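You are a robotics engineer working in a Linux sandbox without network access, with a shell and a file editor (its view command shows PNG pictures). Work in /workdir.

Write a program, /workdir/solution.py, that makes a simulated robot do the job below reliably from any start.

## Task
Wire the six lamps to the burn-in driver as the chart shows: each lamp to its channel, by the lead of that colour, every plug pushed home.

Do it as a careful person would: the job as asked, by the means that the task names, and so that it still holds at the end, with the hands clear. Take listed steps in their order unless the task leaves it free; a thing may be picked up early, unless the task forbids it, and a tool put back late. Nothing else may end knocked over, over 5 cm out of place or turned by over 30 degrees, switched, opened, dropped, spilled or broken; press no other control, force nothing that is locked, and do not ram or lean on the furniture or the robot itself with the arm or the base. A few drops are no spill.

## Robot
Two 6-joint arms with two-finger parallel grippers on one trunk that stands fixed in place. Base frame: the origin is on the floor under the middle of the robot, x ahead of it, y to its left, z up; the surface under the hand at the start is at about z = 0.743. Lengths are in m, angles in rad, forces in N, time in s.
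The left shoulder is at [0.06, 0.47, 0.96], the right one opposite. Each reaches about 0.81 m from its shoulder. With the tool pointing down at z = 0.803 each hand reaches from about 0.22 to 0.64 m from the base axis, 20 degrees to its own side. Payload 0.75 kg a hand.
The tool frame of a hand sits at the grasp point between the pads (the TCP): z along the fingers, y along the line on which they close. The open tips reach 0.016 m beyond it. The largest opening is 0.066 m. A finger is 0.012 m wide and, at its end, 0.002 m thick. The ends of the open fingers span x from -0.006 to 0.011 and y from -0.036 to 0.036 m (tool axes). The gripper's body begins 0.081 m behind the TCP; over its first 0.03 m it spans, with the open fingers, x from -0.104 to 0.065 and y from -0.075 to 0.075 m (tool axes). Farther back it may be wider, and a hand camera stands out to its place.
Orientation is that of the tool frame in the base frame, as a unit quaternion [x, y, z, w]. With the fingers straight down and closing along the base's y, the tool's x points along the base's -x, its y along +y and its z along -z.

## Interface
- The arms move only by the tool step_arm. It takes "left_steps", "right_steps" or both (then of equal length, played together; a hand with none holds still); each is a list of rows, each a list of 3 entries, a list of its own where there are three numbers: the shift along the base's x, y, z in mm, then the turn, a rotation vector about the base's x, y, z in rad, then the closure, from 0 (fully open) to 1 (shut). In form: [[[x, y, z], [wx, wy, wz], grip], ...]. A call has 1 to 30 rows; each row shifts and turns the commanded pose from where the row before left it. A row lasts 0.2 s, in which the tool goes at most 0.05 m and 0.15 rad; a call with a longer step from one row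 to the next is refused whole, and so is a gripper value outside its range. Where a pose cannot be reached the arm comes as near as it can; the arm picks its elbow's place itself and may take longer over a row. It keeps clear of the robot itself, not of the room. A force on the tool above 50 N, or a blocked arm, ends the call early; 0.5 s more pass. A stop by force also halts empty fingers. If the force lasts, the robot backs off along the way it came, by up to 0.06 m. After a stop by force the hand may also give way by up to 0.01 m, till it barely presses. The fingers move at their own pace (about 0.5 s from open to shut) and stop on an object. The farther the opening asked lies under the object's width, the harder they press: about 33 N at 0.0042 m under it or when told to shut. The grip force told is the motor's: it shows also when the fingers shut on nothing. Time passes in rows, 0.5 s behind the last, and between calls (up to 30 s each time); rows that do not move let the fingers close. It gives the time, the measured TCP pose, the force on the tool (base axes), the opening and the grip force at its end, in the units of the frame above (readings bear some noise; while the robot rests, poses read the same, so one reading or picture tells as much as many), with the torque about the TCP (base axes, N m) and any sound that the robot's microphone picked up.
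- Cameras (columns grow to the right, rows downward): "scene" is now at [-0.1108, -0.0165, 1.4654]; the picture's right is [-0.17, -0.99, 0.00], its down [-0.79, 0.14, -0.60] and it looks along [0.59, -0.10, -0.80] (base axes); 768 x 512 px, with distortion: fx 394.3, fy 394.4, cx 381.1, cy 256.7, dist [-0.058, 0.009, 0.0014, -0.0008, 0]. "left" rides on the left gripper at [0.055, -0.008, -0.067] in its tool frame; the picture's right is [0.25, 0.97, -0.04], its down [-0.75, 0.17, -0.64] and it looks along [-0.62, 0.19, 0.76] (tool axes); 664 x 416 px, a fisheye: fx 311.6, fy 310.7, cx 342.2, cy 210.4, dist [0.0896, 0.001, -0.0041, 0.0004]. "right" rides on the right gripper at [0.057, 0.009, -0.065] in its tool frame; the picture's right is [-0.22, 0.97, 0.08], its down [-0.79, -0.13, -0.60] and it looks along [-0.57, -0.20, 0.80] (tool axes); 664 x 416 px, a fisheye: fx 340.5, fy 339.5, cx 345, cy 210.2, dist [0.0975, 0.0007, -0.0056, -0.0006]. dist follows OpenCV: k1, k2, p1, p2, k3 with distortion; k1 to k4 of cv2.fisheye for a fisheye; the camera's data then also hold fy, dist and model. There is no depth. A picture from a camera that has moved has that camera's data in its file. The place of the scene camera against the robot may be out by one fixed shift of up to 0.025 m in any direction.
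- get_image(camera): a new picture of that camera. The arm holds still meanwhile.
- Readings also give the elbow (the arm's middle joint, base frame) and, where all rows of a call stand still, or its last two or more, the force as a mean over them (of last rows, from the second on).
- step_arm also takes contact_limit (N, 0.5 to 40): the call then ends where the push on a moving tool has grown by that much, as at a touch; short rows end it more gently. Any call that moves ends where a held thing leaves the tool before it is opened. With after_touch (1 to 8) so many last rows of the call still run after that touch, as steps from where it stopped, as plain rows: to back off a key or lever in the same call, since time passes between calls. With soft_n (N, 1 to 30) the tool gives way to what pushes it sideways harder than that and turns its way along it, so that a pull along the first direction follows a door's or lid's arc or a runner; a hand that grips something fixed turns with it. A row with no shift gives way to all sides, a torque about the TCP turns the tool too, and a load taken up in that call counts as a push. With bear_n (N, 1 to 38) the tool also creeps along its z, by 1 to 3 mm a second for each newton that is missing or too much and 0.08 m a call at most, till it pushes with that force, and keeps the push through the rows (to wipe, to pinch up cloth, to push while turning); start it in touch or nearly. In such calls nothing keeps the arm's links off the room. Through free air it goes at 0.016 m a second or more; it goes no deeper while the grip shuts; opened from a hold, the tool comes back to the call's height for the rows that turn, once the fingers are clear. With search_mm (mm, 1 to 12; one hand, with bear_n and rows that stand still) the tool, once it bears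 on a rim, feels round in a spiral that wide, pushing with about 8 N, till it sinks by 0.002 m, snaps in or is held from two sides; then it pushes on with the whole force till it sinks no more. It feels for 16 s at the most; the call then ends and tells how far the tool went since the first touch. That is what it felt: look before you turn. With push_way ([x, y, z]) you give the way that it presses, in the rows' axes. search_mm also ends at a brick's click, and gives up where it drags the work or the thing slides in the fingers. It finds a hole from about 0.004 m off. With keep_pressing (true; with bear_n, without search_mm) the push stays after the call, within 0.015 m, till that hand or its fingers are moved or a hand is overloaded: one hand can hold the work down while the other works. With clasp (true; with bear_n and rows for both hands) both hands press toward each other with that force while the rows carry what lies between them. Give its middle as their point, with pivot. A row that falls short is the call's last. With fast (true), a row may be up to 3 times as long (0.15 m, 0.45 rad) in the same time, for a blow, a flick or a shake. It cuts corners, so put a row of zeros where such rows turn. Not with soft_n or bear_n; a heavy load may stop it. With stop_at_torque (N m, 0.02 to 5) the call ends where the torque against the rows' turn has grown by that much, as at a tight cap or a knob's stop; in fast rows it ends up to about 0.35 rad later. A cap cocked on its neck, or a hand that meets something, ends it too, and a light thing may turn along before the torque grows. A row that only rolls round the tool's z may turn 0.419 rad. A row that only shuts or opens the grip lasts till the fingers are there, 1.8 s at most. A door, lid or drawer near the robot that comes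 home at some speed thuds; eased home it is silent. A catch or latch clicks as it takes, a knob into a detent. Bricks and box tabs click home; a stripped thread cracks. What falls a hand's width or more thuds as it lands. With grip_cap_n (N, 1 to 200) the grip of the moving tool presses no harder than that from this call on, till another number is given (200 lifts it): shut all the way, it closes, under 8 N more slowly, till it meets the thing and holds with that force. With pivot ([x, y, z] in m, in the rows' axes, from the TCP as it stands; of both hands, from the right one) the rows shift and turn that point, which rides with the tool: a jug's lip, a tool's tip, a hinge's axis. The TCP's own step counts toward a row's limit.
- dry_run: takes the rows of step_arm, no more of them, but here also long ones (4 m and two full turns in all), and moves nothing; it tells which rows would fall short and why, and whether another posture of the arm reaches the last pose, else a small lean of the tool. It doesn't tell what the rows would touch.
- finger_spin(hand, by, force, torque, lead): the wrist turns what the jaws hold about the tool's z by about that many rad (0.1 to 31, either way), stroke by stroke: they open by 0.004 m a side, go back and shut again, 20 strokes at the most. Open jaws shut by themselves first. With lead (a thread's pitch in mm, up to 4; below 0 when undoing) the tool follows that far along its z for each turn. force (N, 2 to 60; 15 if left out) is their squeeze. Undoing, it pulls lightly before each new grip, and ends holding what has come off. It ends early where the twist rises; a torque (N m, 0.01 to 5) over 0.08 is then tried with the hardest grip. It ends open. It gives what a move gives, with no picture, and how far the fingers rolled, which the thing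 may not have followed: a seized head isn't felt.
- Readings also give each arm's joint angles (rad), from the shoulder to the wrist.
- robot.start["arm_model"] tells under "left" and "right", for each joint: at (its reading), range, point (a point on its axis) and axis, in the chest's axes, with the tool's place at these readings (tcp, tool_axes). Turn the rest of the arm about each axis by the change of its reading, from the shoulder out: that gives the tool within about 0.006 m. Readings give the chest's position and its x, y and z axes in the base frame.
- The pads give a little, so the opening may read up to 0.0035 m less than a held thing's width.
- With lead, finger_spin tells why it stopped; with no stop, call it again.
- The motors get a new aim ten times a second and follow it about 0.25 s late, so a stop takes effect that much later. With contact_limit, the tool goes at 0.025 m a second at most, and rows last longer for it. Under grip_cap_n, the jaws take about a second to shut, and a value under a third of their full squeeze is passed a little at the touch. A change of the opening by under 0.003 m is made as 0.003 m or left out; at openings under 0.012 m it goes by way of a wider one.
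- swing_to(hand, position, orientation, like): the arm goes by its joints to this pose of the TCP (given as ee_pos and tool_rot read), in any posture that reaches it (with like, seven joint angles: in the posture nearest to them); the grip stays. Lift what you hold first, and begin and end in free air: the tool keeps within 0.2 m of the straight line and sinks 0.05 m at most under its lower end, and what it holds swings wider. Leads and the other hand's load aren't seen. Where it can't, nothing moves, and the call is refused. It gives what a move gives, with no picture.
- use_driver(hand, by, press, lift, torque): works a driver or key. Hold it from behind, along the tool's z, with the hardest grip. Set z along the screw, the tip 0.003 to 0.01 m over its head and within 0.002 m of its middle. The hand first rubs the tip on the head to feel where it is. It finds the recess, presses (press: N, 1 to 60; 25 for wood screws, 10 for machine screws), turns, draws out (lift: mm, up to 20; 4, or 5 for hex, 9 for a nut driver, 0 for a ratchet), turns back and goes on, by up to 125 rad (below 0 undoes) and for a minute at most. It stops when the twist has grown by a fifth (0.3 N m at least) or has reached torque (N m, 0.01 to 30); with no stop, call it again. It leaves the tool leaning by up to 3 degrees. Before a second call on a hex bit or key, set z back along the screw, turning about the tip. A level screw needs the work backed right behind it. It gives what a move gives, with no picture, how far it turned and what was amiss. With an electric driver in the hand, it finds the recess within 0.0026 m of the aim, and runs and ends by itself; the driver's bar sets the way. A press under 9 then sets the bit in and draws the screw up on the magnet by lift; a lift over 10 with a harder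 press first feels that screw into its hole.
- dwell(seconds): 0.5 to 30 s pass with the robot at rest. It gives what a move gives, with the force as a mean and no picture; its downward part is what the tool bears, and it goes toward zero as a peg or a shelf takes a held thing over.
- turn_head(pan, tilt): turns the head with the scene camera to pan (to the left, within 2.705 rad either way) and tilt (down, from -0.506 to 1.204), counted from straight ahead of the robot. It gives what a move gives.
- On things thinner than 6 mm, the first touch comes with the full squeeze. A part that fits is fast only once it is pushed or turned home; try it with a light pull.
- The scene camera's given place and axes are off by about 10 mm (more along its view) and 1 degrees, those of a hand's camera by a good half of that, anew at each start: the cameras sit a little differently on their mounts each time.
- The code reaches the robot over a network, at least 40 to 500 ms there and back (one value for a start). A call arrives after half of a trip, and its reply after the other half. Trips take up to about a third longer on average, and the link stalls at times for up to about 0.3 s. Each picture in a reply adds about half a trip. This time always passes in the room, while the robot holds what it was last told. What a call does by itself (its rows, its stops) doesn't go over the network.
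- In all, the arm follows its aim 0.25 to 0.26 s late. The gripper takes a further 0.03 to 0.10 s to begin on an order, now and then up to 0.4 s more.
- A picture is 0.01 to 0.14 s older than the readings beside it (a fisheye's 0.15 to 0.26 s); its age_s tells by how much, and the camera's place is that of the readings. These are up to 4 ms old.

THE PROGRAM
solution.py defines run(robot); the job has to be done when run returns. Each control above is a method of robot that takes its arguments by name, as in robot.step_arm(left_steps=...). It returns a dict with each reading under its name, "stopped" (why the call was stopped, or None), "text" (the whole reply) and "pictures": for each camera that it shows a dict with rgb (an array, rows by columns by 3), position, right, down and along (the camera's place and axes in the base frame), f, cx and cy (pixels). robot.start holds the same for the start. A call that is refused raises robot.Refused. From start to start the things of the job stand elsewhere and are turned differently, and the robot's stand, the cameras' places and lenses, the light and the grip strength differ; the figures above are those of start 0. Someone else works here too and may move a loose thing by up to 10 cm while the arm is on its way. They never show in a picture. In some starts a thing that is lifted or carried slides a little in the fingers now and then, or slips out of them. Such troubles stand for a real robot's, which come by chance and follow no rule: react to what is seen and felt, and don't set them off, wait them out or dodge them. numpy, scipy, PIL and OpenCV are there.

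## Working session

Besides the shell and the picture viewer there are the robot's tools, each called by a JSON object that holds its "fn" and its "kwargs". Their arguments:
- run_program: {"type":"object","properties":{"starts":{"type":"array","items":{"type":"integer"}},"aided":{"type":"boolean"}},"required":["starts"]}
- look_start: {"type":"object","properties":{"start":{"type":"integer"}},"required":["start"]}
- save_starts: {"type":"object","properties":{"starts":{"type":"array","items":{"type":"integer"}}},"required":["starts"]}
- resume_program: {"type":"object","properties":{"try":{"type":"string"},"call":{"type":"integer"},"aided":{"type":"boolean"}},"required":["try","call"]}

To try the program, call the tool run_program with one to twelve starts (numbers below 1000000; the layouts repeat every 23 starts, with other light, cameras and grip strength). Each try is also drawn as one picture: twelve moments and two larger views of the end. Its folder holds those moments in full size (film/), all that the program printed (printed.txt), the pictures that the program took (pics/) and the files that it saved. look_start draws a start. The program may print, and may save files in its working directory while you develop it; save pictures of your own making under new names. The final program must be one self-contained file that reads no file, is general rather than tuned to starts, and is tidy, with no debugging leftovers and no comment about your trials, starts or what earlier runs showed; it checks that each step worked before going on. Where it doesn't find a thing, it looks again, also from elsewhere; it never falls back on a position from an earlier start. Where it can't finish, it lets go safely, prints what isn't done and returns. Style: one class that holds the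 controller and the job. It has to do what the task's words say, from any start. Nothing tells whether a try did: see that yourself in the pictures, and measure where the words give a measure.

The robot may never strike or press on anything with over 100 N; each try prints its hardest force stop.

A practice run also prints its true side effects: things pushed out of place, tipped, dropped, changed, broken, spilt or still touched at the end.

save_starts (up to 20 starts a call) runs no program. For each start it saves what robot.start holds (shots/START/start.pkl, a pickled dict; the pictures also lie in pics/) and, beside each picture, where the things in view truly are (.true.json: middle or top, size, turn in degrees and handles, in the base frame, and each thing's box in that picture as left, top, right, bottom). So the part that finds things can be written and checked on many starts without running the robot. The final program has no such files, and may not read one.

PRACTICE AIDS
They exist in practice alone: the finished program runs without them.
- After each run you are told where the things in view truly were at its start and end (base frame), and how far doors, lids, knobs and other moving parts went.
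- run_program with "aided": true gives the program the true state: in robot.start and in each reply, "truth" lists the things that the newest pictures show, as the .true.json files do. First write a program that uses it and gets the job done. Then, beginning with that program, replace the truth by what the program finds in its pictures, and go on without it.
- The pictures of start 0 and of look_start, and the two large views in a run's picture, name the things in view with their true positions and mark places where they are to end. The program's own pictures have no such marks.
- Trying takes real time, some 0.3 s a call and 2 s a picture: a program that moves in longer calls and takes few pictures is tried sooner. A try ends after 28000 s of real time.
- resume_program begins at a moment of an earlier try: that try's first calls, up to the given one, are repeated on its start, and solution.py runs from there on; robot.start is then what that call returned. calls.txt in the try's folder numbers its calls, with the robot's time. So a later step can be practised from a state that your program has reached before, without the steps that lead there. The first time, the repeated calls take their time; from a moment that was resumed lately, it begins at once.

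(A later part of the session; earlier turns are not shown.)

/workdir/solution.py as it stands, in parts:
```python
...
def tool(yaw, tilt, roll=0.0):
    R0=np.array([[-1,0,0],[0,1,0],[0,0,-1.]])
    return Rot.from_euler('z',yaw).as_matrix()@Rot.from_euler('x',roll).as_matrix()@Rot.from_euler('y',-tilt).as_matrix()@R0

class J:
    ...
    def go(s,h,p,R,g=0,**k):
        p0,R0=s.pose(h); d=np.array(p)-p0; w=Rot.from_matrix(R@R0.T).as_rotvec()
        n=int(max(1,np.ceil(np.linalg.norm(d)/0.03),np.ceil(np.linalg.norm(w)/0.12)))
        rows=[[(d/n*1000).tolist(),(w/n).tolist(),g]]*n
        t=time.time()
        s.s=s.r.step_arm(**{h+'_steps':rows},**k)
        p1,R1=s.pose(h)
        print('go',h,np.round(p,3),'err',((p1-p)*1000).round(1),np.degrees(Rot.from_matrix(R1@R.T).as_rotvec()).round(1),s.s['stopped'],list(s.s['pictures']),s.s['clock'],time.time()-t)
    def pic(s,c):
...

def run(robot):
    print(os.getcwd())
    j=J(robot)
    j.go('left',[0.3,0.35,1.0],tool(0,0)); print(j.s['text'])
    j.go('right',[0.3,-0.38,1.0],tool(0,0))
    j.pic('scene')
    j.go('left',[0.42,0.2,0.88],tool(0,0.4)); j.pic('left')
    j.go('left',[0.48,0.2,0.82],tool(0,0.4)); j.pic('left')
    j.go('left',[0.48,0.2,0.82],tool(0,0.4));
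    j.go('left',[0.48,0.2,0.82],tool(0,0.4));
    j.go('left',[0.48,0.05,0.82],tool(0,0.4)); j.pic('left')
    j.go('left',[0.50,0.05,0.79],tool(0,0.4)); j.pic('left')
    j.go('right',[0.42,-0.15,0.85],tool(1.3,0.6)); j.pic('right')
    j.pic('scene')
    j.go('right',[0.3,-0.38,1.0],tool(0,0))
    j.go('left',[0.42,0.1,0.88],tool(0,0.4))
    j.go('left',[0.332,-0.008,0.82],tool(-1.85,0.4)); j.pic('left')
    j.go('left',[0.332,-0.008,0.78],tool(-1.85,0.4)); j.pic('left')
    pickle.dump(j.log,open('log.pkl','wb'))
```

```bash
cd /workdir; ls -R runs/003_start0; head -12 runs/003_start0/printed.txt; cat runs/003_start0/calls.txt | cut -c1-200 | head; cat > mont.py <<'EOF'
import sys,cv2,numpy as np
def mont(ims,cols=2,out='v/m.png',labels=None):
    H=max(i.shape[0] for i in ims);W=max(i.shape[1] for i in ims)
    rows=-(-len(ims)//cols); M=np.zeros((rows*H,cols*W,3),np.uint8)
    for k,i in enumerate(ims):
        r,c=divmod(k,cols); M[r*H:r*H+i.shape[0],c*W:c*W+i.shape[1]]=i if i.ndim==3 else i[...,None]
        if labels: cv2.putText(M,str(labels[k]),(c*W+3,r*H+14),0,0.5,(255,0,255),1)
    cv2.imwrite(out,M)
if __name__=='__main__':
    fs=sys.argv[2:]
    ims=[cv2.imread(f) for f in fs]
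    ims=[i if 'scene' in f or 'film' in f else i[::-1,::-1] for i,f in zip(ims,fs)]
    mont(ims,int(sys.argv[1]),labels=[f.split('/')[-1][:-4] for f in fs])
EOF
python3 mont.py 3 runs/003_start0/pics/00[1-9]*.png
```

```text
runs/003_start0:
calls.txt
film
film.png
log.pkl
pics
printed.txt
solution.py

runs/003_start0/film:
00_0s.png
01_5s.png
02_5s.png
03_10s.png
04_10s.png
05_16s.png
06_16s.png
07_17s.png
08_17s.png
09_25s.png
10_25s.png
11_26s.png

runs/003_start0/pics:
000_left.json
000_left.png
000_right.json
000_right.png
000_scene.json
000_scene.png
003_scene.json
003_scene.png
005_left.json
005_left.png
007_left.json
007_left.png
012_left.json
012_left.png
014_left.json
014_left.png
017_right.json
017_right.png
018_scene.json
018_scene.png
023_left.json
023_left.png
025_left.json
025_left.png
/workdir/runs/003_start0
go left [0.3  0.35 1.  ] err [-0.2 -1.5  2.3] [-0.1  0.8  0. ] None [] 2.4 1.4801521301269531
clock: 2.4
left_ee_pos: [0.2998, 0.3485, 1.0023]
left_tool_rot: [0.0, 1.0, -0.001, -0.007]
left_contact_force: [11.4, -6.3, 5.1]
left_wrist_torque: [0.24, 0.28, 0.0]
left_opening: 0.0659
left_grasp_force: 0.0
left_joint angles: [0.464, -0.269, 0.0, 2.051, 0.009, 1.372, 0.461]
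left_elbow: [0.0398, 0.48, 1.265]
right_ee_pos: [0.2639, -0.1212, 1.0755]
1 2.4 s step_arm
2 5.0 s step_arm
3 5.1 s get_image
4 7.3 s step_arm
5 7.4 s get_image
6 8.6 s step_arm
7 8.7 s get_image
8 9.6 s step_arm
9 10.4 s step_arm
10 12.1 s step_arm
```

View /workdir/v/m.png

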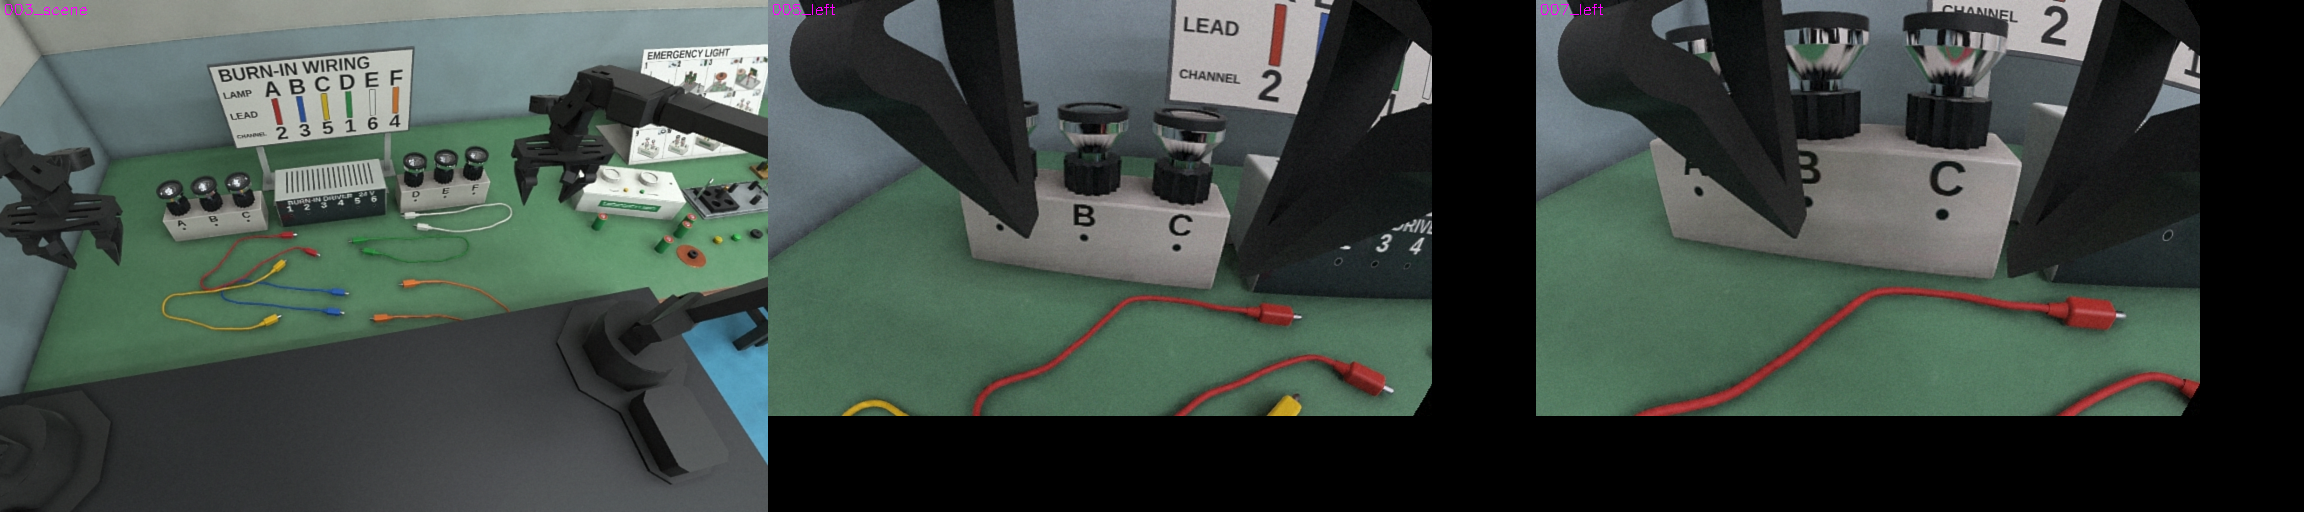

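View /workdir/runs/003_start0/film.png

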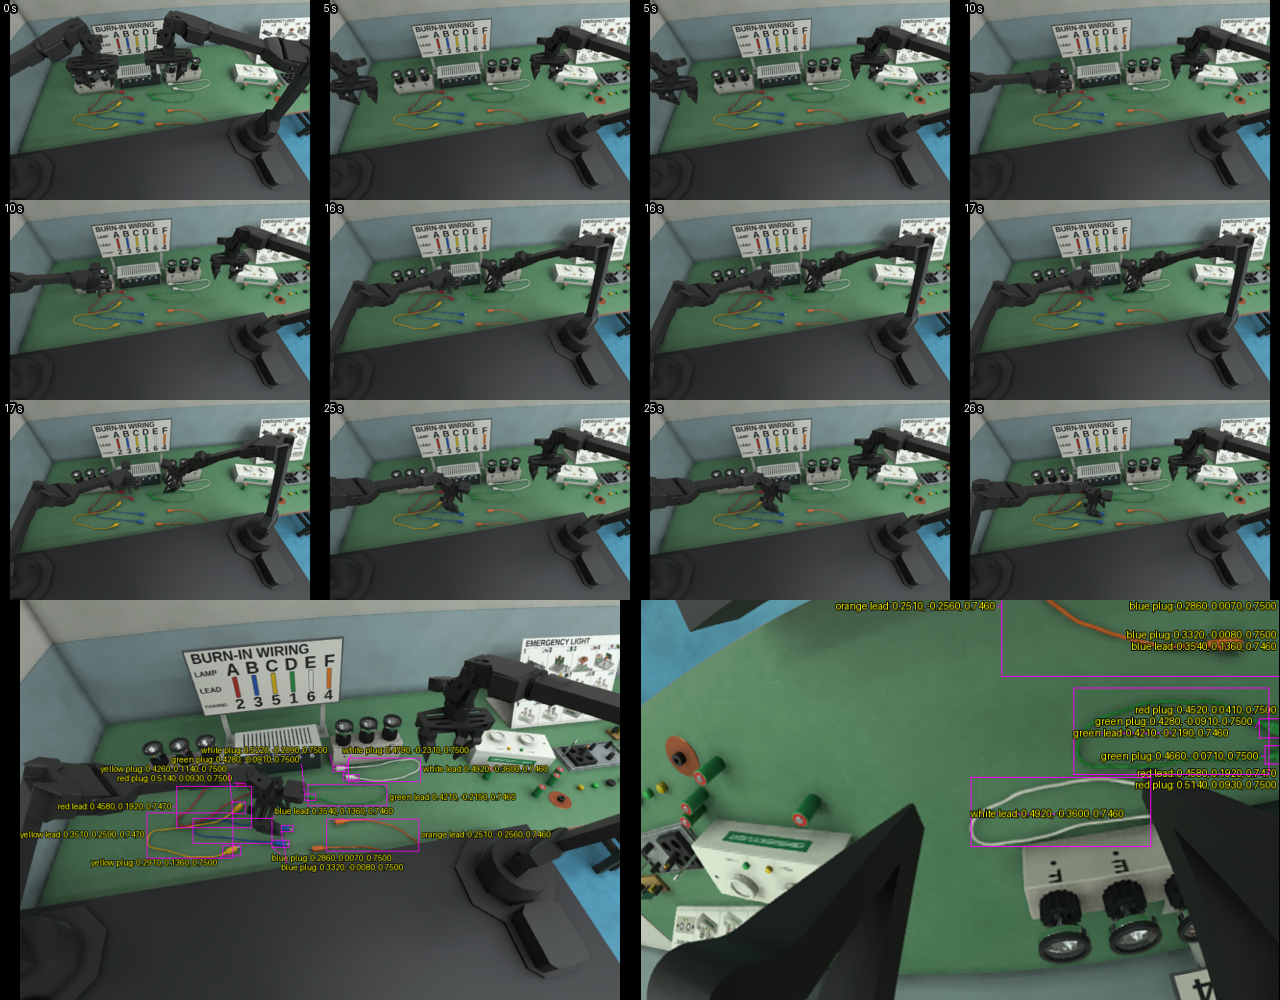

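```bash
cd /workdir; python3 mont.py 2 runs/003_start0/pics/01[2-7]*.png runs/003_start0/pics/02*.png; python3 -c "
import pickle
L=pickle.load(open('runs/003_start0/log.pkl','rb'))
for c,r,s in L:
    print(c,[t['name'] for t in r['truth']] if isinstance(r['truth'],list) else r['truth'].keys())
print(L[-1][2].keys())
print(L[-1][1]['truth'][:3])
"
```

```text
scene ['red lead', 'red plug', 'red plug', 'blue lead', 'blue plug', 'blue plug', 'yellow lead', 'yellow plug', 'yellow plug', 'green lead', 'green plug', 'green plug', 'white lead', 'white plug', 'white plug', 'orange lead']
left ['red lead', 'red plug', 'red plug', 'blue lead', 'blue plug', 'blue plug', 'yellow lead', 'yellow plug', 'yellow plug', 'green lead', 'green plug', 'green plug', 'white lead', 'white plug', 'white plug', 'orange lead']
left ['red lead', 'red plug', 'red plug', 'blue lead', 'blue plug', 'blue plug', 'yellow lead', 'yellow plug', 'yellow plug', 'green lead', 'green plug', 'green plug', 'white lead', 'white plug', 'white plug', 'orange lead']
left ['red lead', 'red plug', 'red plug', 'blue lead', 'blue plug', 'blue plug', 'yellow lead', 'yellow plug', 'yellow plug', 'green lead', 'green plug', 'green plug', 'white lead', 'white plug', 'white plug', 'orange lead']
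left ['red lead', 'red plug', 'red plug', 'blue lead', 'blue plug', 'blue plug', 'yellow lead', 'yellow plug', 'yellow plug', 'green lead', 'green plug', 'green plug', 'white lead', 'white plug', 'white plug', 'orange lead']
right ['red lead', 'red plug', 'red plug', 'blue lead', 'blue plug', 'blue plug', 'yellow lead', 'yellow plug', 'yellow plug', 'green lead', 'green plug', 'green plug', 'white lead', 'white plug', 'white plug', 'orange lead']
scene ['red lead', 'red plug', 'red plug', 'blue lead', 'blue plug', 'blue plug', 'yellow lead', 'yellow plug', 'yellow plug', 'green lead', 'green plug', 'green plug', 'white lead', 'white plug', 'white plug', 'orange lead']
left ['red lead', 'red plug', 'red plug', 'blue lead', 'blue plug', 'blue plug', 'yellow lead', 'yellow plug', 'yellow plug', 'green lead', 'green plug', 'green plug', 'white lead', 'white plug', 'white plug', 'orange lead']
left ['red lead', 'red plug', 'red plug', 'blue lead', 'blue plug', 'blue plug', 'yellow lead', 'yellow plug', 'yellow plug', 'green lead', 'green plug', 'green plug', 'white lead', 'white plug', 'white plug', 'orange lead']
dict_keys(['stopped', 'text', 'clock', 'left_ee_pos', 'left_tool_rot', 'left_contact_force', 'left_wrist_torque', 'left_opening', 'left_grasp_force', 'left_joint angles', 'left_elbow', 'right_ee_pos', 'right_tool_rot', 'right_contact_force', 'right_wrist_torque', 'right_opening', 'right_grasp_force', 'right_joint angles', 'right_elbow', "left joints allow a turn about the tool's z of", 'chest position', 'chest axes', 'head pan, tilt', 'truth', 'pictures'])
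[{'name': 'red lead', 'centre': [0.458, 0.192, 0.747], 'corners': [[0.516, 0.115, 0.75], [0.424, 0.285, 0.749], [0.39, 0.269, 0.751], [0.464, 0.058, 0.75]], 'top_z': 0.751}, {'name': 'red plug', 'centre': [0.452, 0.041, 0.75], 'size': [0.013, 0.013, 0.047], 'yaw': 112.0, 'tilt': 90, 'foot_top_z': [0.743, 0.756]}, {'name': 'red plug', 'centre': [0.514, 0.093, 0.75], 'size': [0.013, 0.013, 0.047], 'yaw': -128.0, 'tilt': 90, 'foot_top_z': [0.743, 0.756]}]
```

View /workdir/v/m.png

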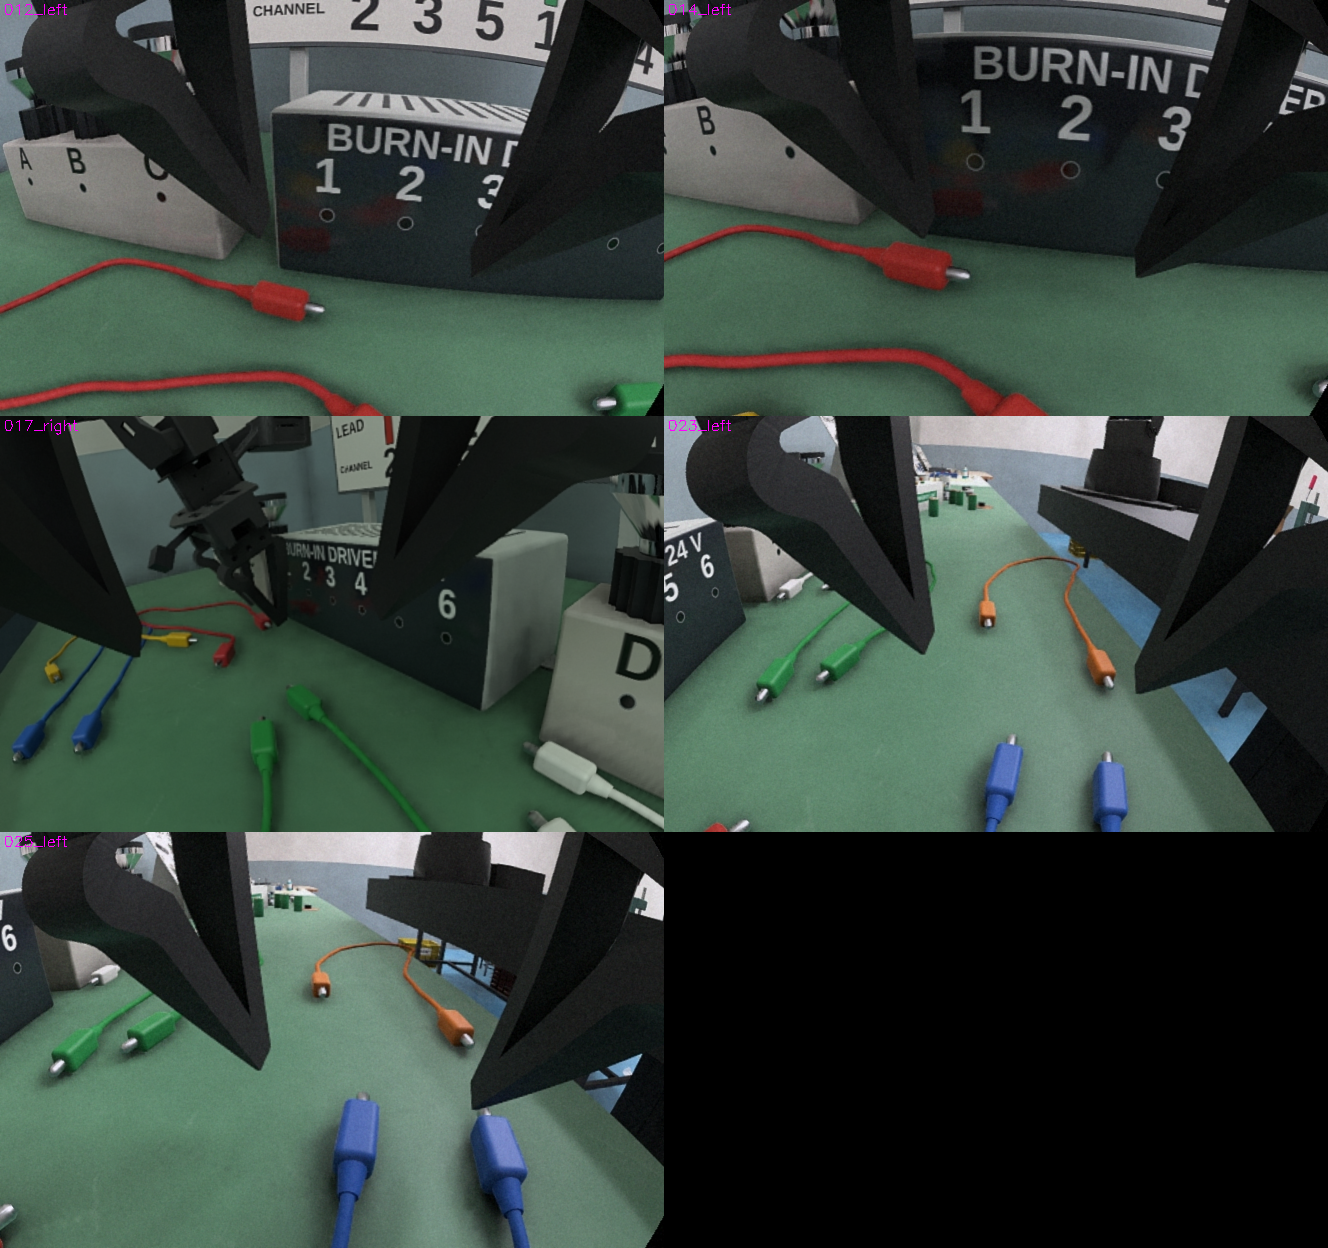

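```bash
cd /workdir; cp solution.py exp0.py; python3 - <<'EOF'
s=open('exp0.py').read()
s=s[:s.index('def run(robot)')]+'''
def run(robot):
    j=J(robot)
    j.log.append(('start',robot.start,robot.start))
    j.go('left',[0.27,0.45,1.05],tool(0,0))
    j.go('right',[0.27,-0.45,1.05],tool(0,0))
    j.s=robot.turn_head(pan=robot.start['head pan, tilt'][0]*0.5,tilt=0.8)
    r=robot.get_image(camera='scene'); j.log.append(('scene',r,j.s))
    pickle.dump(j.log,open('log.pkl','wb'))
'''
s=s.replace("print('go'","0 and print('go'")
open('solution.py','w').write(s)
EOF
```

```text
(no output)
```

{"fn": "run_program", "kwargs": {"starts": [0,1,2,3,4,5,6,7,8,9,10,11]}}

```text
start 0: the program ran to its end; ended at 7 s after 4 calls; force stops 0; side effects: none; picture: runs/004_start0/film.png
truly, at the start (base frame, m): red lead middle [0.458, 0.192, 0.747]; red plug middle [0.452, 0.041, 0.75], turned 112.0 degrees; red plug middle [0.514, 0.093, 0.75], turned -128.0 degrees; blue lead middle [0.354, 0.136, 0.746]; blue plug middle [0.286, 0.007, 0.75], turned 61.0 degrees; blue plug middle [0.332, -0.008, 0.75], turned 74.0 degrees; yellow lead middle [0.351, 0.259, 0.747]; yellow plug middle [0.291, 0.136, 0.75], turned -109.0 degrees; yellow plug middle [0.426, 0.114, 0.75], turned -48.0 degrees; green lead middle [0.421, -0.219, 0.746]; green plug middle [0.428, -0.091, 0.75], turned -135.0 degrees; green plug middle [0.466, -0.071, 0.75], turned 82.0 degrees; white lead middle [0.492, -0.36, 0.746]; white plug middle [0.479, -0.231, 0.75], turned -33.0 degrees; white plug middle [0.522, -0.209, 0.75], turned 120.0 degrees; orange lead middle [0.251, -0.256, 0.746]
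truly, at the end (base frame, m): red lead middle [0.458, 0.192, 0.747]; red plug middle [0.452, 0.041, 0.75], turned 112.0 degrees; red plug middle [0.514, 0.093, 0.75], turned -128.0 degrees; blue lead middle [0.354, 0.136, 0.746]; blue plug middle [0.286, 0.007, 0.75], turned 61.0 degrees; blue plug middle [0.332, -0.008, 0.75], turned 74.0 degrees; yellow lead middle [0.351, 0.259, 0.747]; yellow plug middle [0.291, 0.136, 0.75], turned -109.0 degrees; yellow plug middle [0.426, 0.114, 0.75], turned -48.0 degrees; green lead middle [0.421, -0.219, 0.746]; green plug middle [0.428, -0.091, 0.75], turned -135.0 degrees; green plug middle [0.466, -0.071, 0.75], turned 82.0 degrees; white lead middle [0.492, -0.36, 0.746]; white plug middle [0.479, -0.231, 0.75], turned -33.0 degrees; white plug middle [0.522, -0.209, 0.75], turned 120.0 degrees; orange lead middle [0.251, -0.256, 0.746]

start 1: the program ran to its end; ended at 7 s after 4 calls; force stops 0; side effects: none; picture: runs/004_start1/film.png
truly, at the start (base frame, m): red lead middle [0.483, 0.202, 0.748]; red plug middle [0.408, 0.058, 0.752], turned 56.0 degrees; red plug middle [0.543, 0.063, 0.752], turned -4.0 degrees; blue lead middle [0.289, 0.383, 0.749]; blue plug middle [0.281, 0.239, 0.752], turned 88.0 degrees; blue plug middle [0.312, 0.242, 0.752], turned -63.0 degrees; yellow lead middle [0.356, 0.347, 0.748]; yellow plug middle [0.359, 0.198, 0.752], turned 80.0 degrees; yellow plug middle [0.376, 0.209, 0.752], turned 93.0 degrees; green lead middle [0.271, 0.026, 0.748]; green plug middle [0.29, 0.163, 0.752], turned -15.0 degrees; green plug middle [0.346, 0.153, 0.752], turned -106.0 degrees; white lead middle [0.51, -0.148, 0.749]; white plug middle [0.435, -0.037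, 0.752], turned -122.0 degrees; white plug middle [0.496, 0.009, 0.752], turned 63.0 degrees; orange lead middle [0.362, -0.285, 0.748]
truly, at the end (base frame, m): red lead middle [0.483, 0.202, 0.748]; red plug middle [0.408, 0.058, 0.752], turned 56.0 degrees; red plug middle [0.543, 0.063, 0.752], turned -4.0 degrees; blue lead middle [0.289, 0.383, 0.749]; blue plug middle [0.281, 0.239, 0.752], turned 88.0 degrees; blue plug middle [0.312, 0.242, 0.752], turned -63.0 degrees; yellow lead middle [0.356, 0.347, 0.748]; yellow plug middle [0.359, 0.198, 0.752], turned 80.0 degrees; yellow plug middle [0.376, 0.209, 0.752], turned 93.0 degrees; green lead middle [0.271, 0.026, 0.748]; green plug middle [0.29, 0.163, 0.752], turned -15.0 degrees; green plug middle [0.346, 0.153, 0.752], turned -106.0 degrees; white lead middle [0.51, -0.148, 0.749]; white plug middle [0.435, -0.037, 0.752], turned -122.0 degrees; white plug middle [0.496, 0.009, 0.752], turned 63.0 degrees; orange lead middle [0.362, -0.285, 0.748]

start 2: the program ran to its end; ended at 8 s after 4 calls; force stops 0; side effects: none; picture: runs/004_start2/film.png
truly, at the start (base frame, m): red lead middle [0.473, 0.24, 0.753]; red plug middle [0.449, 0.087, 0.756], turned 180.0 degrees; red plug middle [0.515, 0.117, 0.756], turned 113.0 degrees; blue lead middle [0.317, 0.228, 0.753]; blue plug middle [0.225, 0.116, 0.756], turned -82.0 degrees; blue plug middle [0.379, 0.067, 0.756], turned 129.0 degrees; yellow lead middle [0.434, 0.466, 0.753]; yellow plug middle [0.322, 0.367, 0.756], turned -162.0 degrees; yellow plug middle [0.44, 0.311, 0.756], turned 100.0 degrees; green lead middle [0.41, -0.206, 0.753]; green plug middle [0.406, -0.082, 0.756], turned -136.0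 degrees; green plug middle [0.433, -0.049, 0.756], turned 72.0 degrees; white lead middle [0.489, -0.175, 0.753]; white plug middle [0.504, -0.039, 0.756], turned 28.0 degrees; white plug middle [0.537, -0.032, 0.756], turned 55.0 degrees; orange lead middle [0.296, -0.146, 0.753]
truly, at the end (base frame, m): red lead middle [0.473, 0.24, 0.753]; red plug middle [0.449, 0.087, 0.756], turned 180.0 degrees; red plug middle [0.515, 0.117, 0.756], turned 113.0 degrees; blue lead middle [0.317, 0.228, 0.753]; blue plug middle [0.225, 0.116, 0.756], turned -82.0 degrees; blue plug middle [0.379, 0.067, 0.756], turned 129.0 degrees; yellow lead middle [0.434, 0.466, 0.753]; yellow plug middle [0.322, 0.367, 0.756], turned -162.0 degrees; yellow plug middle [0.44, 0.311, 0.756], turned 100.0 degrees; green lead middle [0.41, -0.206, 0.753]; green plug middle [0.406, -0.082, 0.756], turned -136.0 degrees; green plug middle [0.433, -0.049, 0.756], turned 72.0 degrees; white lead middle [0.489, -0.175, 0.753]; white plug middle [0.504, -0.039, 0.756], turned 28.0 degrees; white plug middle [0.537, -0.032, 0.756], turned 55.0 degrees; orange lead middle [0.296, -0.146, 0.753]

start 3: the program ran to its end; ended at 7 s after 4 calls; force stops 0; side effects: none; picture: runs/004_start3/film.png
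truly, at the start (base frame, m): red lead middle [0.426, 0.172, 0.744]; red plug middle [0.416, 0.005, 0.748], turned 82.0 degrees; red plug middle [0.467, 0.079, 0.748], turned -126.0 degrees; blue lead middle [0.269, 0.133, 0.745]; blue plug middle [0.283, 0.003, 0.748], turned 55.0 degrees; blue plug middle [0.253, -0.016, 0.748], turned -41.0 degrees; yellow lead middle [0.381, 0.319, 0.744]; yellow plug middle [0.336, 0.197, 0.748], turned -131.0 degrees; yellow plug middle [0.359, 0.171, 0.748], turned 76.0 degrees; green lead middle [0.372, -0.306, 0.744]; green plug middle [0.384, -0.166, 0.748], turned -122.0 degrees; green plug middle [0.403, -0.168, 0.748], turned 102.0 degrees; white lead middle [0.471, -0.23, 0.745]; white plug middle [0.485, -0.081, 0.748], turned -88.0 degrees; white plug middle [0.47, -0.1, 0.748], turned -41.0 degrees; orange lead middle [0.299, -0.276, 0.744]
truly, at the end (base frame, m): red lead middle [0.426, 0.172, 0.744]; red plug middle [0.416, 0.005, 0.748], turned 82.0 degrees; red plug middle [0.467, 0.079, 0.748], turned -126.0 degrees; blue lead middle [0.269, 0.133, 0.745]; blue plug middle [0.283, 0.003, 0.748], turned 55.0 degrees; blue plug middle [0.253, -0.016, 0.748], turned -41.0 degrees; yellow lead middle [0.381, 0.319, 0.744]; yellow plug middle [0.336, 0.197, 0.748], turned -131.0 degrees; yellow plug middle [0.359, 0.171, 0.748], turned 76.0 degrees; green lead middle [0.372, -0.306, 0.744]; green plug middle [0.384, -0.166, 0.748], turned -122.0 degrees; green plug middle [0.403, -0.168, 0.748], turned 102.0 degrees; white lead middle [0.471, -0.23, 0.745]; white plug middle [0.485, -0.081, 0.748], turned -88.0 degrees; white plug middle [0.47, -0.1, 0.748], turned -41.0 degrees; orange lead middle [0.299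, -0.276, 0.744]

start 4: the program ran to its end; ended at 7 s after 4 calls; force stops 0; side effects: none; picture: runs/004_start4/film.png
truly, at the start (base frame, m): red lead middle [0.461, 0.223, 0.744]; red plug middle [0.459, 0.111, 0.748], turned -150.0 degrees; red plug middle [0.449, 0.064, 0.748], turned 5.0 degrees; blue lead middle [0.228, 0.257, 0.745]; blue plug middle [0.2, 0.119, 0.748], turned -74.0 degrees; blue plug middle [0.257, 0.139, 0.748], turned -35.0 degrees; yellow lead middle [0.366, 0.25, 0.744]; yellow plug middle [0.313, 0.143, 0.748], turned -112.0 degrees; yellow plug middle [0.417, 0.082, 0.748], turned 114.0 degrees; green lead middle [0.302, -0.081, 0.744]; green plug middle [0.277, 0.098, 0.748], turned 122.0 degrees; green plug middle [0.403, -0.015, 0.748], turned -128.0 degrees; white lead middle [0.482, -0.133, 0.745]; white plug middle [0.496, -0.01, 0.748], turned -164.0 degrees; white plug middle [0.469, 0.02, 0.748], turned 167.0 degrees; orange lead middle [0.215, -0.139, 0.744]
truly, at the end (base frame, m): red lead middle [0.461, 0.223, 0.744]; red plug middle [0.459, 0.111, 0.748], turned -150.0 degrees; red plug middle [0.449, 0.064, 0.748], turned 5.0 degrees; blue lead middle [0.228, 0.257, 0.745]; blue plug middle [0.2, 0.119, 0.748], turned -74.0 degrees; blue plug middle [0.257, 0.139, 0.748], turned -35.0 degrees; yellow lead middle [0.366, 0.25, 0.744]; yellow plug middle [0.313, 0.143, 0.748], turned -112.0 degrees; yellow plug middle [0.417, 0.082, 0.748], turned 114.0 degrees; green lead middle [0.302, -0.081, 0.744]; green plug middle [0.277, 0.098, 0.748], turned 122.0 degrees; green plug middle [0.403, -0.015, 0.748], turned -128.0 degrees; white lead middle [0.482, -0.133, 0.745]; white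 plug middle [0.496, -0.01, 0.748], turned -164.0 degrees; white plug middle [0.469, 0.02, 0.748], turned 167.0 degrees; orange lead middle [0.215, -0.139, 0.744]

start 5: the program ran to its end; ended at 8 s after 4 calls; force stops 0; side effects: none; picture: runs/004_start5/film.png
truly, at the start (base frame, m): red lead middle [0.498, 0.266, 0.746]; red plug middle [0.473, 0.115, 0.75], turned 71.0 degrees; red plug middle [0.497, 0.136, 0.75], turned -83.0 degrees; blue lead middle [0.24, 0.412, 0.746]; blue plug middle [0.235, 0.274, 0.75], turned 92.0 degrees; blue plug middle [0.279, 0.269, 0.75], turned 121.0 degrees; yellow lead middle [0.394, 0.372, 0.746]; yellow plug middle [0.322, 0.25, 0.75], turned -92.0 degrees; yellow plug middle [0.387, 0.223, 0.75], turned 91.0 degrees; green lead middle [0.369, -0.024, 0.748]; green plug middle [0.311, 0.096, 0.75], turned -82.0 degrees; green plug middle [0.398, 0.125, 0.75], turned -131.0 degrees; white lead middle [0.373, -0.164, 0.746]; white plug middle [0.458, -0.076, 0.75], turned -127.0 degrees; white plug middle [0.503, -0.073, 0.75], turned 32.0 degrees; orange lead middle [0.26, -0.064, 0.746]
truly, at the end (base frame, m): red lead middle [0.498, 0.266, 0.746]; red plug middle [0.473, 0.115, 0.75], turned 71.0 degrees; red plug middle [0.497, 0.136, 0.75], turned -83.0 degrees; blue lead middle [0.24, 0.412, 0.746]; blue plug middle [0.235, 0.274, 0.75], turned 92.0 degrees; blue plug middle [0.279, 0.269, 0.75], turned 121.0 degrees; yellow lead middle [0.394, 0.372, 0.746]; yellow plug middle [0.322, 0.25, 0.75], turned -92.0 degrees; yellow plug middle [0.387, 0.223, 0.75], turned 91.0 degrees; green lead middle [0.369, -0.024, 0.748]; green plug middle [0.311, 0.096, 0.75], turned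 -82.0 degrees; green plug middle [0.398, 0.125, 0.75], turned -131.0 degrees; white lead middle [0.373, -0.164, 0.746]; white plug middle [0.458, -0.076, 0.75], turned -127.0 degrees; white plug middle [0.503, -0.073, 0.75], turned 32.0 degrees; orange lead middle [0.26, -0.064, 0.746]

start 6: the program ran to its end; ended at 7 s after 4 calls; force stops 0; side effects: none; picture: runs/004_start6/film.png
truly, at the start (base frame, m): red lead middle [0.414, 0.213, 0.752]; red plug middle [0.322, 0.093, 0.755], turned 23.0 degrees; red plug middle [0.436, 0.062, 0.755], turned -19.0 degrees; blue lead middle [0.286, 0.199, 0.752]; blue plug middle [0.274, 0.065, 0.755], turned -82.0 degrees; blue plug middle [0.294, 0.05, 0.755], turned 90.0 degrees; yellow lead middle [0.422, 0.274, 0.752]; yellow plug middle [0.325, 0.164, 0.755], turned -166.0 degrees; yellow plug middle [0.455, 0.113, 0.755], turned 127.0 degrees; green lead middle [0.349, -0.267, 0.752]; green plug middle [0.384, -0.127, 0.755], turned 63.0 degrees; green plug middle [0.428, -0.146, 0.755], turned 74.0 degrees; white lead middle [0.45, -0.109, 0.753]; white plug middle [0.426, 0.035, 0.755], turned 77.0 degrees; white plug middle [0.471, 0.027, 0.755], turned 111.0 degrees; orange lead middle [0.319, -0.193, 0.754]
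truly, at the end (base frame, m): red lead middle [0.414, 0.213, 0.752]; red plug middle [0.322, 0.093, 0.755], turned 23.0 degrees; red plug middle [0.436, 0.062, 0.755], turned -19.0 degrees; blue lead middle [0.286, 0.199, 0.752]; blue plug middle [0.274, 0.065, 0.755], turned -82.0 degrees; blue plug middle [0.294, 0.05, 0.755], turned 90.0 degrees; yellow lead middle [0.422, 0.274, 0.752]; yellow plug middle [0.325, 0.164, 0.755], turned -166.0 degrees; yellow plug middle [0.455, 0.113, 0.755], turned 127.0 degrees; green lead middle [0.349, -0.267, 0.752]; green plug middle [0.384, -0.127, 0.755], turned 63.0 degrees; green plug middle [0.428, -0.146, 0.755], turned 74.0 degrees; white lead middle [0.45, -0.109, 0.753]; white plug middle [0.426, 0.035, 0.755], turned 77.0 degrees; white plug middle [0.471, 0.027, 0.755], turned 111.0 degrees; orange lead middle [0.319, -0.193, 0.754]

start 7: the program ran to its end; ended at 8 s after 4 calls; force stops 0; side effects: none; picture: runs/004_start7/film.png
truly, at the start (base frame, m): red lead middle [0.482, 0.095, 0.738]; red plug middle [0.425, -0.034, 0.741], turned 165.0 degrees; red plug middle [0.473, -0.031, 0.741], turned 21.0 degrees; blue lead middle [0.281, 0.304, 0.737]; blue plug middle [0.302, 0.146, 0.741], turned 141.0 degrees; blue plug middle [0.354, 0.208, 0.741], turned -53.0 degrees; yellow lead middle [0.416, 0.249, 0.737]; yellow plug middle [0.379, 0.117, 0.741], turned -85.0 degrees; yellow plug middle [0.443, 0.109, 0.742], turned 130.0 degrees; green lead middle [0.402, -0.153, 0.739]; green plug middle [0.337, -0.027, 0.741], turned 113.0 degrees; green plug middle [0.382, -0.013, 0.741], turned 130.0 degrees; white lead middle [0.327, -0.279, 0.739]; white plug middle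 [0.4, -0.153, 0.741], turned 126.0 degrees; white plug middle [0.435, -0.187, 0.741], turned 144.0 degrees; orange lead middle [0.336, -0.32, 0.739]
truly, at the end (base frame, m): red lead middle [0.482, 0.095, 0.738]; red plug middle [0.425, -0.034, 0.741], turned 165.0 degrees; red plug middle [0.473, -0.031, 0.741], turned 21.0 degrees; blue lead middle [0.281, 0.304, 0.737]; blue plug middle [0.302, 0.146, 0.741], turned 141.0 degrees; blue plug middle [0.354, 0.208, 0.741], turned -53.0 degrees; yellow lead middle [0.416, 0.249, 0.737]; yellow plug middle [0.379, 0.117, 0.741], turned -85.0 degrees; yellow plug middle [0.443, 0.109, 0.742], turned 130.0 degrees; green lead middle [0.402, -0.153, 0.739]; green plug middle [0.337, -0.027, 0.741], turned 113.0 degrees; green plug middle [0.382, -0.013, 0.741], turned 130.0 degrees; white lead middle [0.327, -0.279, 0.739]; white plug middle [0.4, -0.153, 0.741], turned 126.0 degrees; white plug middle [0.435, -0.187, 0.741], turned 144.0 degrees; orange lead middle [0.336, -0.32, 0.739]

start 8: the program ran to its end; ended at 8 s after 4 calls; force stops 0; side effects: none; picture: runs/004_start8/film.png
truly, at the start (base frame, m): red lead middle [0.471, 0.41, 0.744]; red plug middle [0.511, 0.303, 0.748], turned -104.0 degrees; red plug middle [0.524, 0.268, 0.747], turned -63.0 degrees; blue lead middle [0.333, 0.29, 0.744]; blue plug middle [0.334, 0.147, 0.747], turned 123.0 degrees; blue plug middle [0.381, 0.157, 0.747], turned 88.0 degrees; yellow lead middle [0.327, 0.447, 0.744]; yellow plug middle [0.345, 0.31, 0.747], turned -96.0 degrees; yellow plug middle [0.392, 0.323, 0.747], turned -56.0 degrees; green lead middle [0.404, -0.038, 0.747]; green plug middle [0.416, 0.112, 0.748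], turned -71.0 degrees; green plug middle [0.402, 0.08, 0.747], turned -73.0 degrees; white lead middle [0.46, 0.03, 0.745]; white plug middle [0.464, 0.175, 0.747], turned -63.0 degrees; white plug middle [0.533, 0.154, 0.747], turned 9.0 degrees; orange lead middle [0.342, -0.043, 0.744]
truly, at the end (base frame, m): red lead middle [0.471, 0.41, 0.744]; red plug middle [0.511, 0.303, 0.748], turned -104.0 degrees; red plug middle [0.524, 0.268, 0.747], turned -63.0 degrees; blue lead middle [0.333, 0.29, 0.744]; blue plug middle [0.334, 0.147, 0.747], turned 123.0 degrees; blue plug middle [0.381, 0.157, 0.747], turned 88.0 degrees; yellow lead middle [0.327, 0.447, 0.744]; yellow plug middle [0.345, 0.31, 0.747], turned -96.0 degrees; yellow plug middle [0.392, 0.323, 0.747], turned -56.0 degrees; green lead middle [0.404, -0.038, 0.747]; green plug middle [0.416, 0.112, 0.748], turned -71.0 degrees; green plug middle [0.402, 0.08, 0.747], turned -73.0 degrees; white lead middle [0.46, 0.03, 0.745]; white plug middle [0.464, 0.175, 0.747], turned -63.0 degrees; white plug middle [0.533, 0.154, 0.747], turned 9.0 degrees; orange lead middle [0.342, -0.043, 0.744]

start 9: the program ran to its end; ended at 7 s after 4 calls; force stops 0; side effects: none; picture: runs/004_start9/film.png
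truly, at the start (base frame, m): red lead middle [0.483, 0.319, 0.735]; red plug middle [0.428, 0.209, 0.739], turned -129.0 degrees; red plug middle [0.522, 0.151, 0.739], turned 135.0 degrees; blue lead middle [0.365, 0.41, 0.735]; blue plug middle [0.271, 0.296, 0.739], turned 53.0 degrees; blue plug middle [0.315, 0.279, 0.739], turned 95.0 degrees; yellow lead middle [0.302, 0.285, 0.737]; yellow plug middle [0.367, 0.156, 0.739], turned 129.0 degrees; yellow plug middle [0.405, 0.185, 0.739], turned 118.0 degrees; green lead middle [0.388, -0.043, 0.739]; green plug middle [0.389, 0.071, 0.741], turned -161.0 degrees; green plug middle [0.44, 0.101, 0.739], turned 119.0 degrees; white lead middle [0.433, -0.127, 0.736]; white plug middle [0.472, 0.029, 0.739], turned 168.0 degrees; white plug middle [0.472, -0.018, 0.739], turned -171.0 degrees; orange lead middle [0.38, -0.058, 0.736]
truly, at the end (base frame, m): red lead middle [0.483, 0.319, 0.735]; red plug middle [0.428, 0.209, 0.739], turned -129.0 degrees; red plug middle [0.522, 0.151, 0.739], turned 135.0 degrees; blue lead middle [0.365, 0.41, 0.735]; blue plug middle [0.271, 0.296, 0.739], turned 53.0 degrees; blue plug middle [0.315, 0.279, 0.739], turned 95.0 degrees; yellow lead middle [0.302, 0.285, 0.737]; yellow plug middle [0.367, 0.156, 0.739], turned 129.0 degrees; yellow plug middle [0.405, 0.185, 0.739], turned 118.0 degrees; green lead middle [0.388, -0.043, 0.739]; green plug middle [0.389, 0.071, 0.741], turned -161.0 degrees; green plug middle [0.44, 0.101, 0.739], turned 119.0 degrees; white lead middle [0.433, -0.127, 0.736]; white plug middle [0.472, 0.029, 0.739], turned 168.0 degrees; white plug middle [0.472, -0.018, 0.739], turned -171.0 degrees; orange lead middle [0.38,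 -0.058, 0.736]

start 10: the program ran to its end; ended at 7 s after 4 calls; force stops 0; side effects: none; picture: runs/004_start10/film.png
truly, at the start (base frame, m): red lead middle [0.442, 0.286, 0.743]; red plug middle [0.461, 0.132, 0.747], turned 55.0 degrees; red plug middle [0.462, 0.167, 0.747], turned -86.0 degrees; blue lead middle [0.342, 0.478, 0.743]; blue plug middle [0.335, 0.33, 0.747], turned 73.0 degrees; blue plug middle [0.36, 0.344, 0.747], turned -142.0 degrees; yellow lead middle [0.352, 0.384, 0.744]; yellow plug middle [0.346, 0.243, 0.747], turned 145.0 degrees; yellow plug middle [0.394, 0.247, 0.747], turned 127.0 degrees; green lead middle [0.359, 0.061, 0.743]; green plug middle [0.306, 0.197, 0.747], turned -14.0 degrees; green plug middle [0.374, 0.197, 0.747], turned 96.0 degrees; white lead middle [0.44, -0.083, 0.743]; white plug middle [0.455, 0.031, 0.747], turned -90.0 degrees; white plug middle [0.526, 0.062, 0.747], turned 44.0 degrees; orange lead middle [0.272, -0.138, 0.745]
truly, at the end (base frame, m): red lead middle [0.442, 0.286, 0.743]; red plug middle [0.461, 0.132, 0.747], turned 55.0 degrees; red plug middle [0.462, 0.167, 0.747], turned -86.0 degrees; blue lead middle [0.342, 0.478, 0.743]; blue plug middle [0.335, 0.33, 0.747], turned 73.0 degrees; blue plug middle [0.36, 0.344, 0.747], turned -142.0 degrees; yellow lead middle [0.352, 0.384, 0.744]; yellow plug middle [0.346, 0.243, 0.747], turned 145.0 degrees; yellow plug middle [0.394, 0.247, 0.747], turned 127.0 degrees; green lead middle [0.359, 0.061, 0.743]; green plug middle [0.306, 0.197, 0.747], turned -14.0 degrees; green plug middle [0.374, 0.197, 0.747], turned 96.0 degrees; white lead middle [0.44, -0.083, 0.743]; white plug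 middle [0.455, 0.031, 0.747], turned -90.0 degrees; white plug middle [0.526, 0.062, 0.747], turned 44.0 degrees; orange lead middle [0.272, -0.138, 0.745]

start 11: the program ran to its end; ended at 7 s after 4 calls; force stops 0; side effects: none; picture: runs/004_start11/film.png
truly, at the start (base frame, m): red lead middle [0.373, 0.14, 0.737]; red plug middle [0.343, -0.002, 0.74], turned 53.0 degrees; red plug middle [0.391, -0.005, 0.74], turned -14.0 degrees; blue lead middle [0.303, 0.157, 0.738]; blue plug middle [0.242, 0.029, 0.74], turned 169.0 degrees; blue plug middle [0.308, 0.02, 0.74], turned -145.0 degrees; yellow lead middle [0.419, 0.328, 0.736]; yellow plug middle [0.379, 0.194, 0.74], turned -88.0 degrees; yellow plug middle [0.459, 0.189, 0.74], turned -107.0 degrees; green lead middle [0.403, -0.229, 0.736]; green plug middle [0.348, -0.1, 0.74], turned -28.0 degrees; green plug middle [0.373, -0.085, 0.74], turned 165.0 degrees; white lead middle [0.45, -0.205, 0.738]; white plug middle [0.428, -0.057, 0.74], turned 72.0 degrees; white plug middle [0.487, -0.086, 0.74], turned -149.0 degrees; orange lead middle [0.246, -0.273, 0.736]
truly, at the end (base frame, m): red lead middle [0.373, 0.14, 0.737]; red plug middle [0.343, -0.002, 0.74], turned 53.0 degrees; red plug middle [0.391, -0.005, 0.74], turned -14.0 degrees; blue lead middle [0.303, 0.157, 0.738]; blue plug middle [0.242, 0.029, 0.74], turned 169.0 degrees; blue plug middle [0.308, 0.02, 0.74], turned -145.0 degrees; yellow lead middle [0.419, 0.328, 0.736]; yellow plug middle [0.379, 0.194, 0.74], turned -88.0 degrees; yellow plug middle [0.459, 0.189, 0.74], turned -107.0 degrees; green lead middle [0.403, -0.229, 0.736]; green plug middle [0.348, -0.1, 0.74],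 turned -28.0 degrees; green plug middle [0.373, -0.085, 0.74], turned 165.0 degrees; white lead middle [0.45, -0.205, 0.738]; white plug middle [0.428, -0.057, 0.74], turned 72.0 degrees; white plug middle [0.487, -0.086, 0.74], turned -149.0 degrees; orange lead middle [0.246, -0.273, 0.736]
```

```bash
cd /workdir; cat > lib.py <<'EOF'
import numpy as np, cv2, pickle, json, glob
from scipy.spatial.transform import Rotation as Rot
from mont import mont
np.set_printoptions(precision=4,suppress=True,linewidth=170)
class Cam:
    def __init__(s,p):
        s.rgb=p['rgb']; s.p=np.array(p['position'],float)
        R=np.array([p['right'],p['down'],p['along']],float).T
        u,_,vt=np.linalg.svd(R); s.R=u@vt
        s.f=np.array([p['f'],p.get('fy',p['f'])]); s.c=np.array([p['cx'],p['cy']]); s.k=np.array(p['dist'],float); s.fish=p['model']=='fisheye'
    def pc(s,Q):
        Q=np.asarray(Q,float); k=s.k
        if s.fish:
            r=np.hypot(Q[...,0],Q[...,1])+1e-12; t=np.arctan2(r,Q[...,2]); t2=t*t
            d=t*(1+t2*(k[0]+t2*(k[1]+t2*(k[2]+t2*k[3]))))
            return Q[...,:2]*(d/r)[...,None]*s.f+s.c
        x=Q[...,0]/Q[...,2]; y=Q[...,1]/Q[...,2]; r2=x*x+y*y; g=1+r2*(k[0]+r2*(k[1]+r2*k[4]))
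        return np.stack([x*g+2*k[2]*x*y+k[3]*(r2+2*x*x),y*g+k[2]*(r2+2*y*y)+2*k[3]*x*y],-1)*s.f+s.c
    def proj(s,P): return s.pc((np.asarray(P,float)-s.p)@s.R)
    def rc(s,uv):
        uv=np.asarray(uv,float); K=np.array([[s.f[0],0,s.c[0]],[0,s.f[1],s.c[1]],[0,0,1]])
        a=uv.reshape(-1,1,2)
        n=(cv2.fisheye.undistortPoints(a,K,s.k) if s.fish else cv2.undistortPoints(a,K,s.k)).reshape(-1,2)
        d=np.c_[n,np.ones(len(n))]; d/=np.linalg.norm(d,axis=1)[:,None]
        return d.reshape(uv.shape[:-1]+(3,))
    def ray(s,uv): return s.rc(uv)@s.R.T
    def hit(s,uv,p0,n=(0,0,1)):
        d=s.ray(uv); n=np.array(n,float)
        if np.isscalar(p0): p0=np.array([0,0,p0])
        return s.p+d*(((p0-s.p)@n)/(d@n))[...,None]
    def rect(s,o,a,b,w,h):
        j,i=np.meshgrid(np.arange(w),np.arange(h)); P=np.array(o)+j[...,None]*np.array(a)+i[...,None]*np.array(b)
        m=s.proj(P).astype(np.float32); return cv2.remap(s.rgb,m[...,0],m[...,1],cv2.INTER_CUBIC)
def load(png):
    p=json.load(open(png[:-4]+'.json')); p['rgb']=cv2.imread(png)[:,:,::-1].copy(); return p
def bgr(i): return np.ascontiguousarray(i[:,:,::-1])
EOF
python3 - <<'EOF'
from lib import *
ims=[]
for i in range(12):
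    L=pickle.load(open(f'runs/004_start{i}/log.pkl','rb'))
    c=Cam(L[1][1]['pictures']['scene'])
    th=json.load(open(f'shots/{i}/pics/000_scene.true.json'))['things']
    z=min(t['foot_top_z'][0] for t in th if 'plug' in t['name'])
    im=bgr(c.rect([0.8,0.65,z+0.006],[0,-0.002,0],[-0.002,0,0],600,330))
    for t in th:
        if 'plug' in t['name']: cv2.circle(im,(int((0.65-t['centre'][1])/0.002),int((0.8-t['centre'][0])/0.002)),1,(255,0,255),-1)
    for x in (0.2,0.6): cv2.line(im,(0,int((0.8-x)/0.002)),(600,int((0.8-x)/0.002)),(255,255,0))
    cv2.line(im,(325,0),(325,330),(255,255,0))
    ims.append(im)
mont(ims,3,labels=list(range(12)))
EOF
```

```text
(no output)
```

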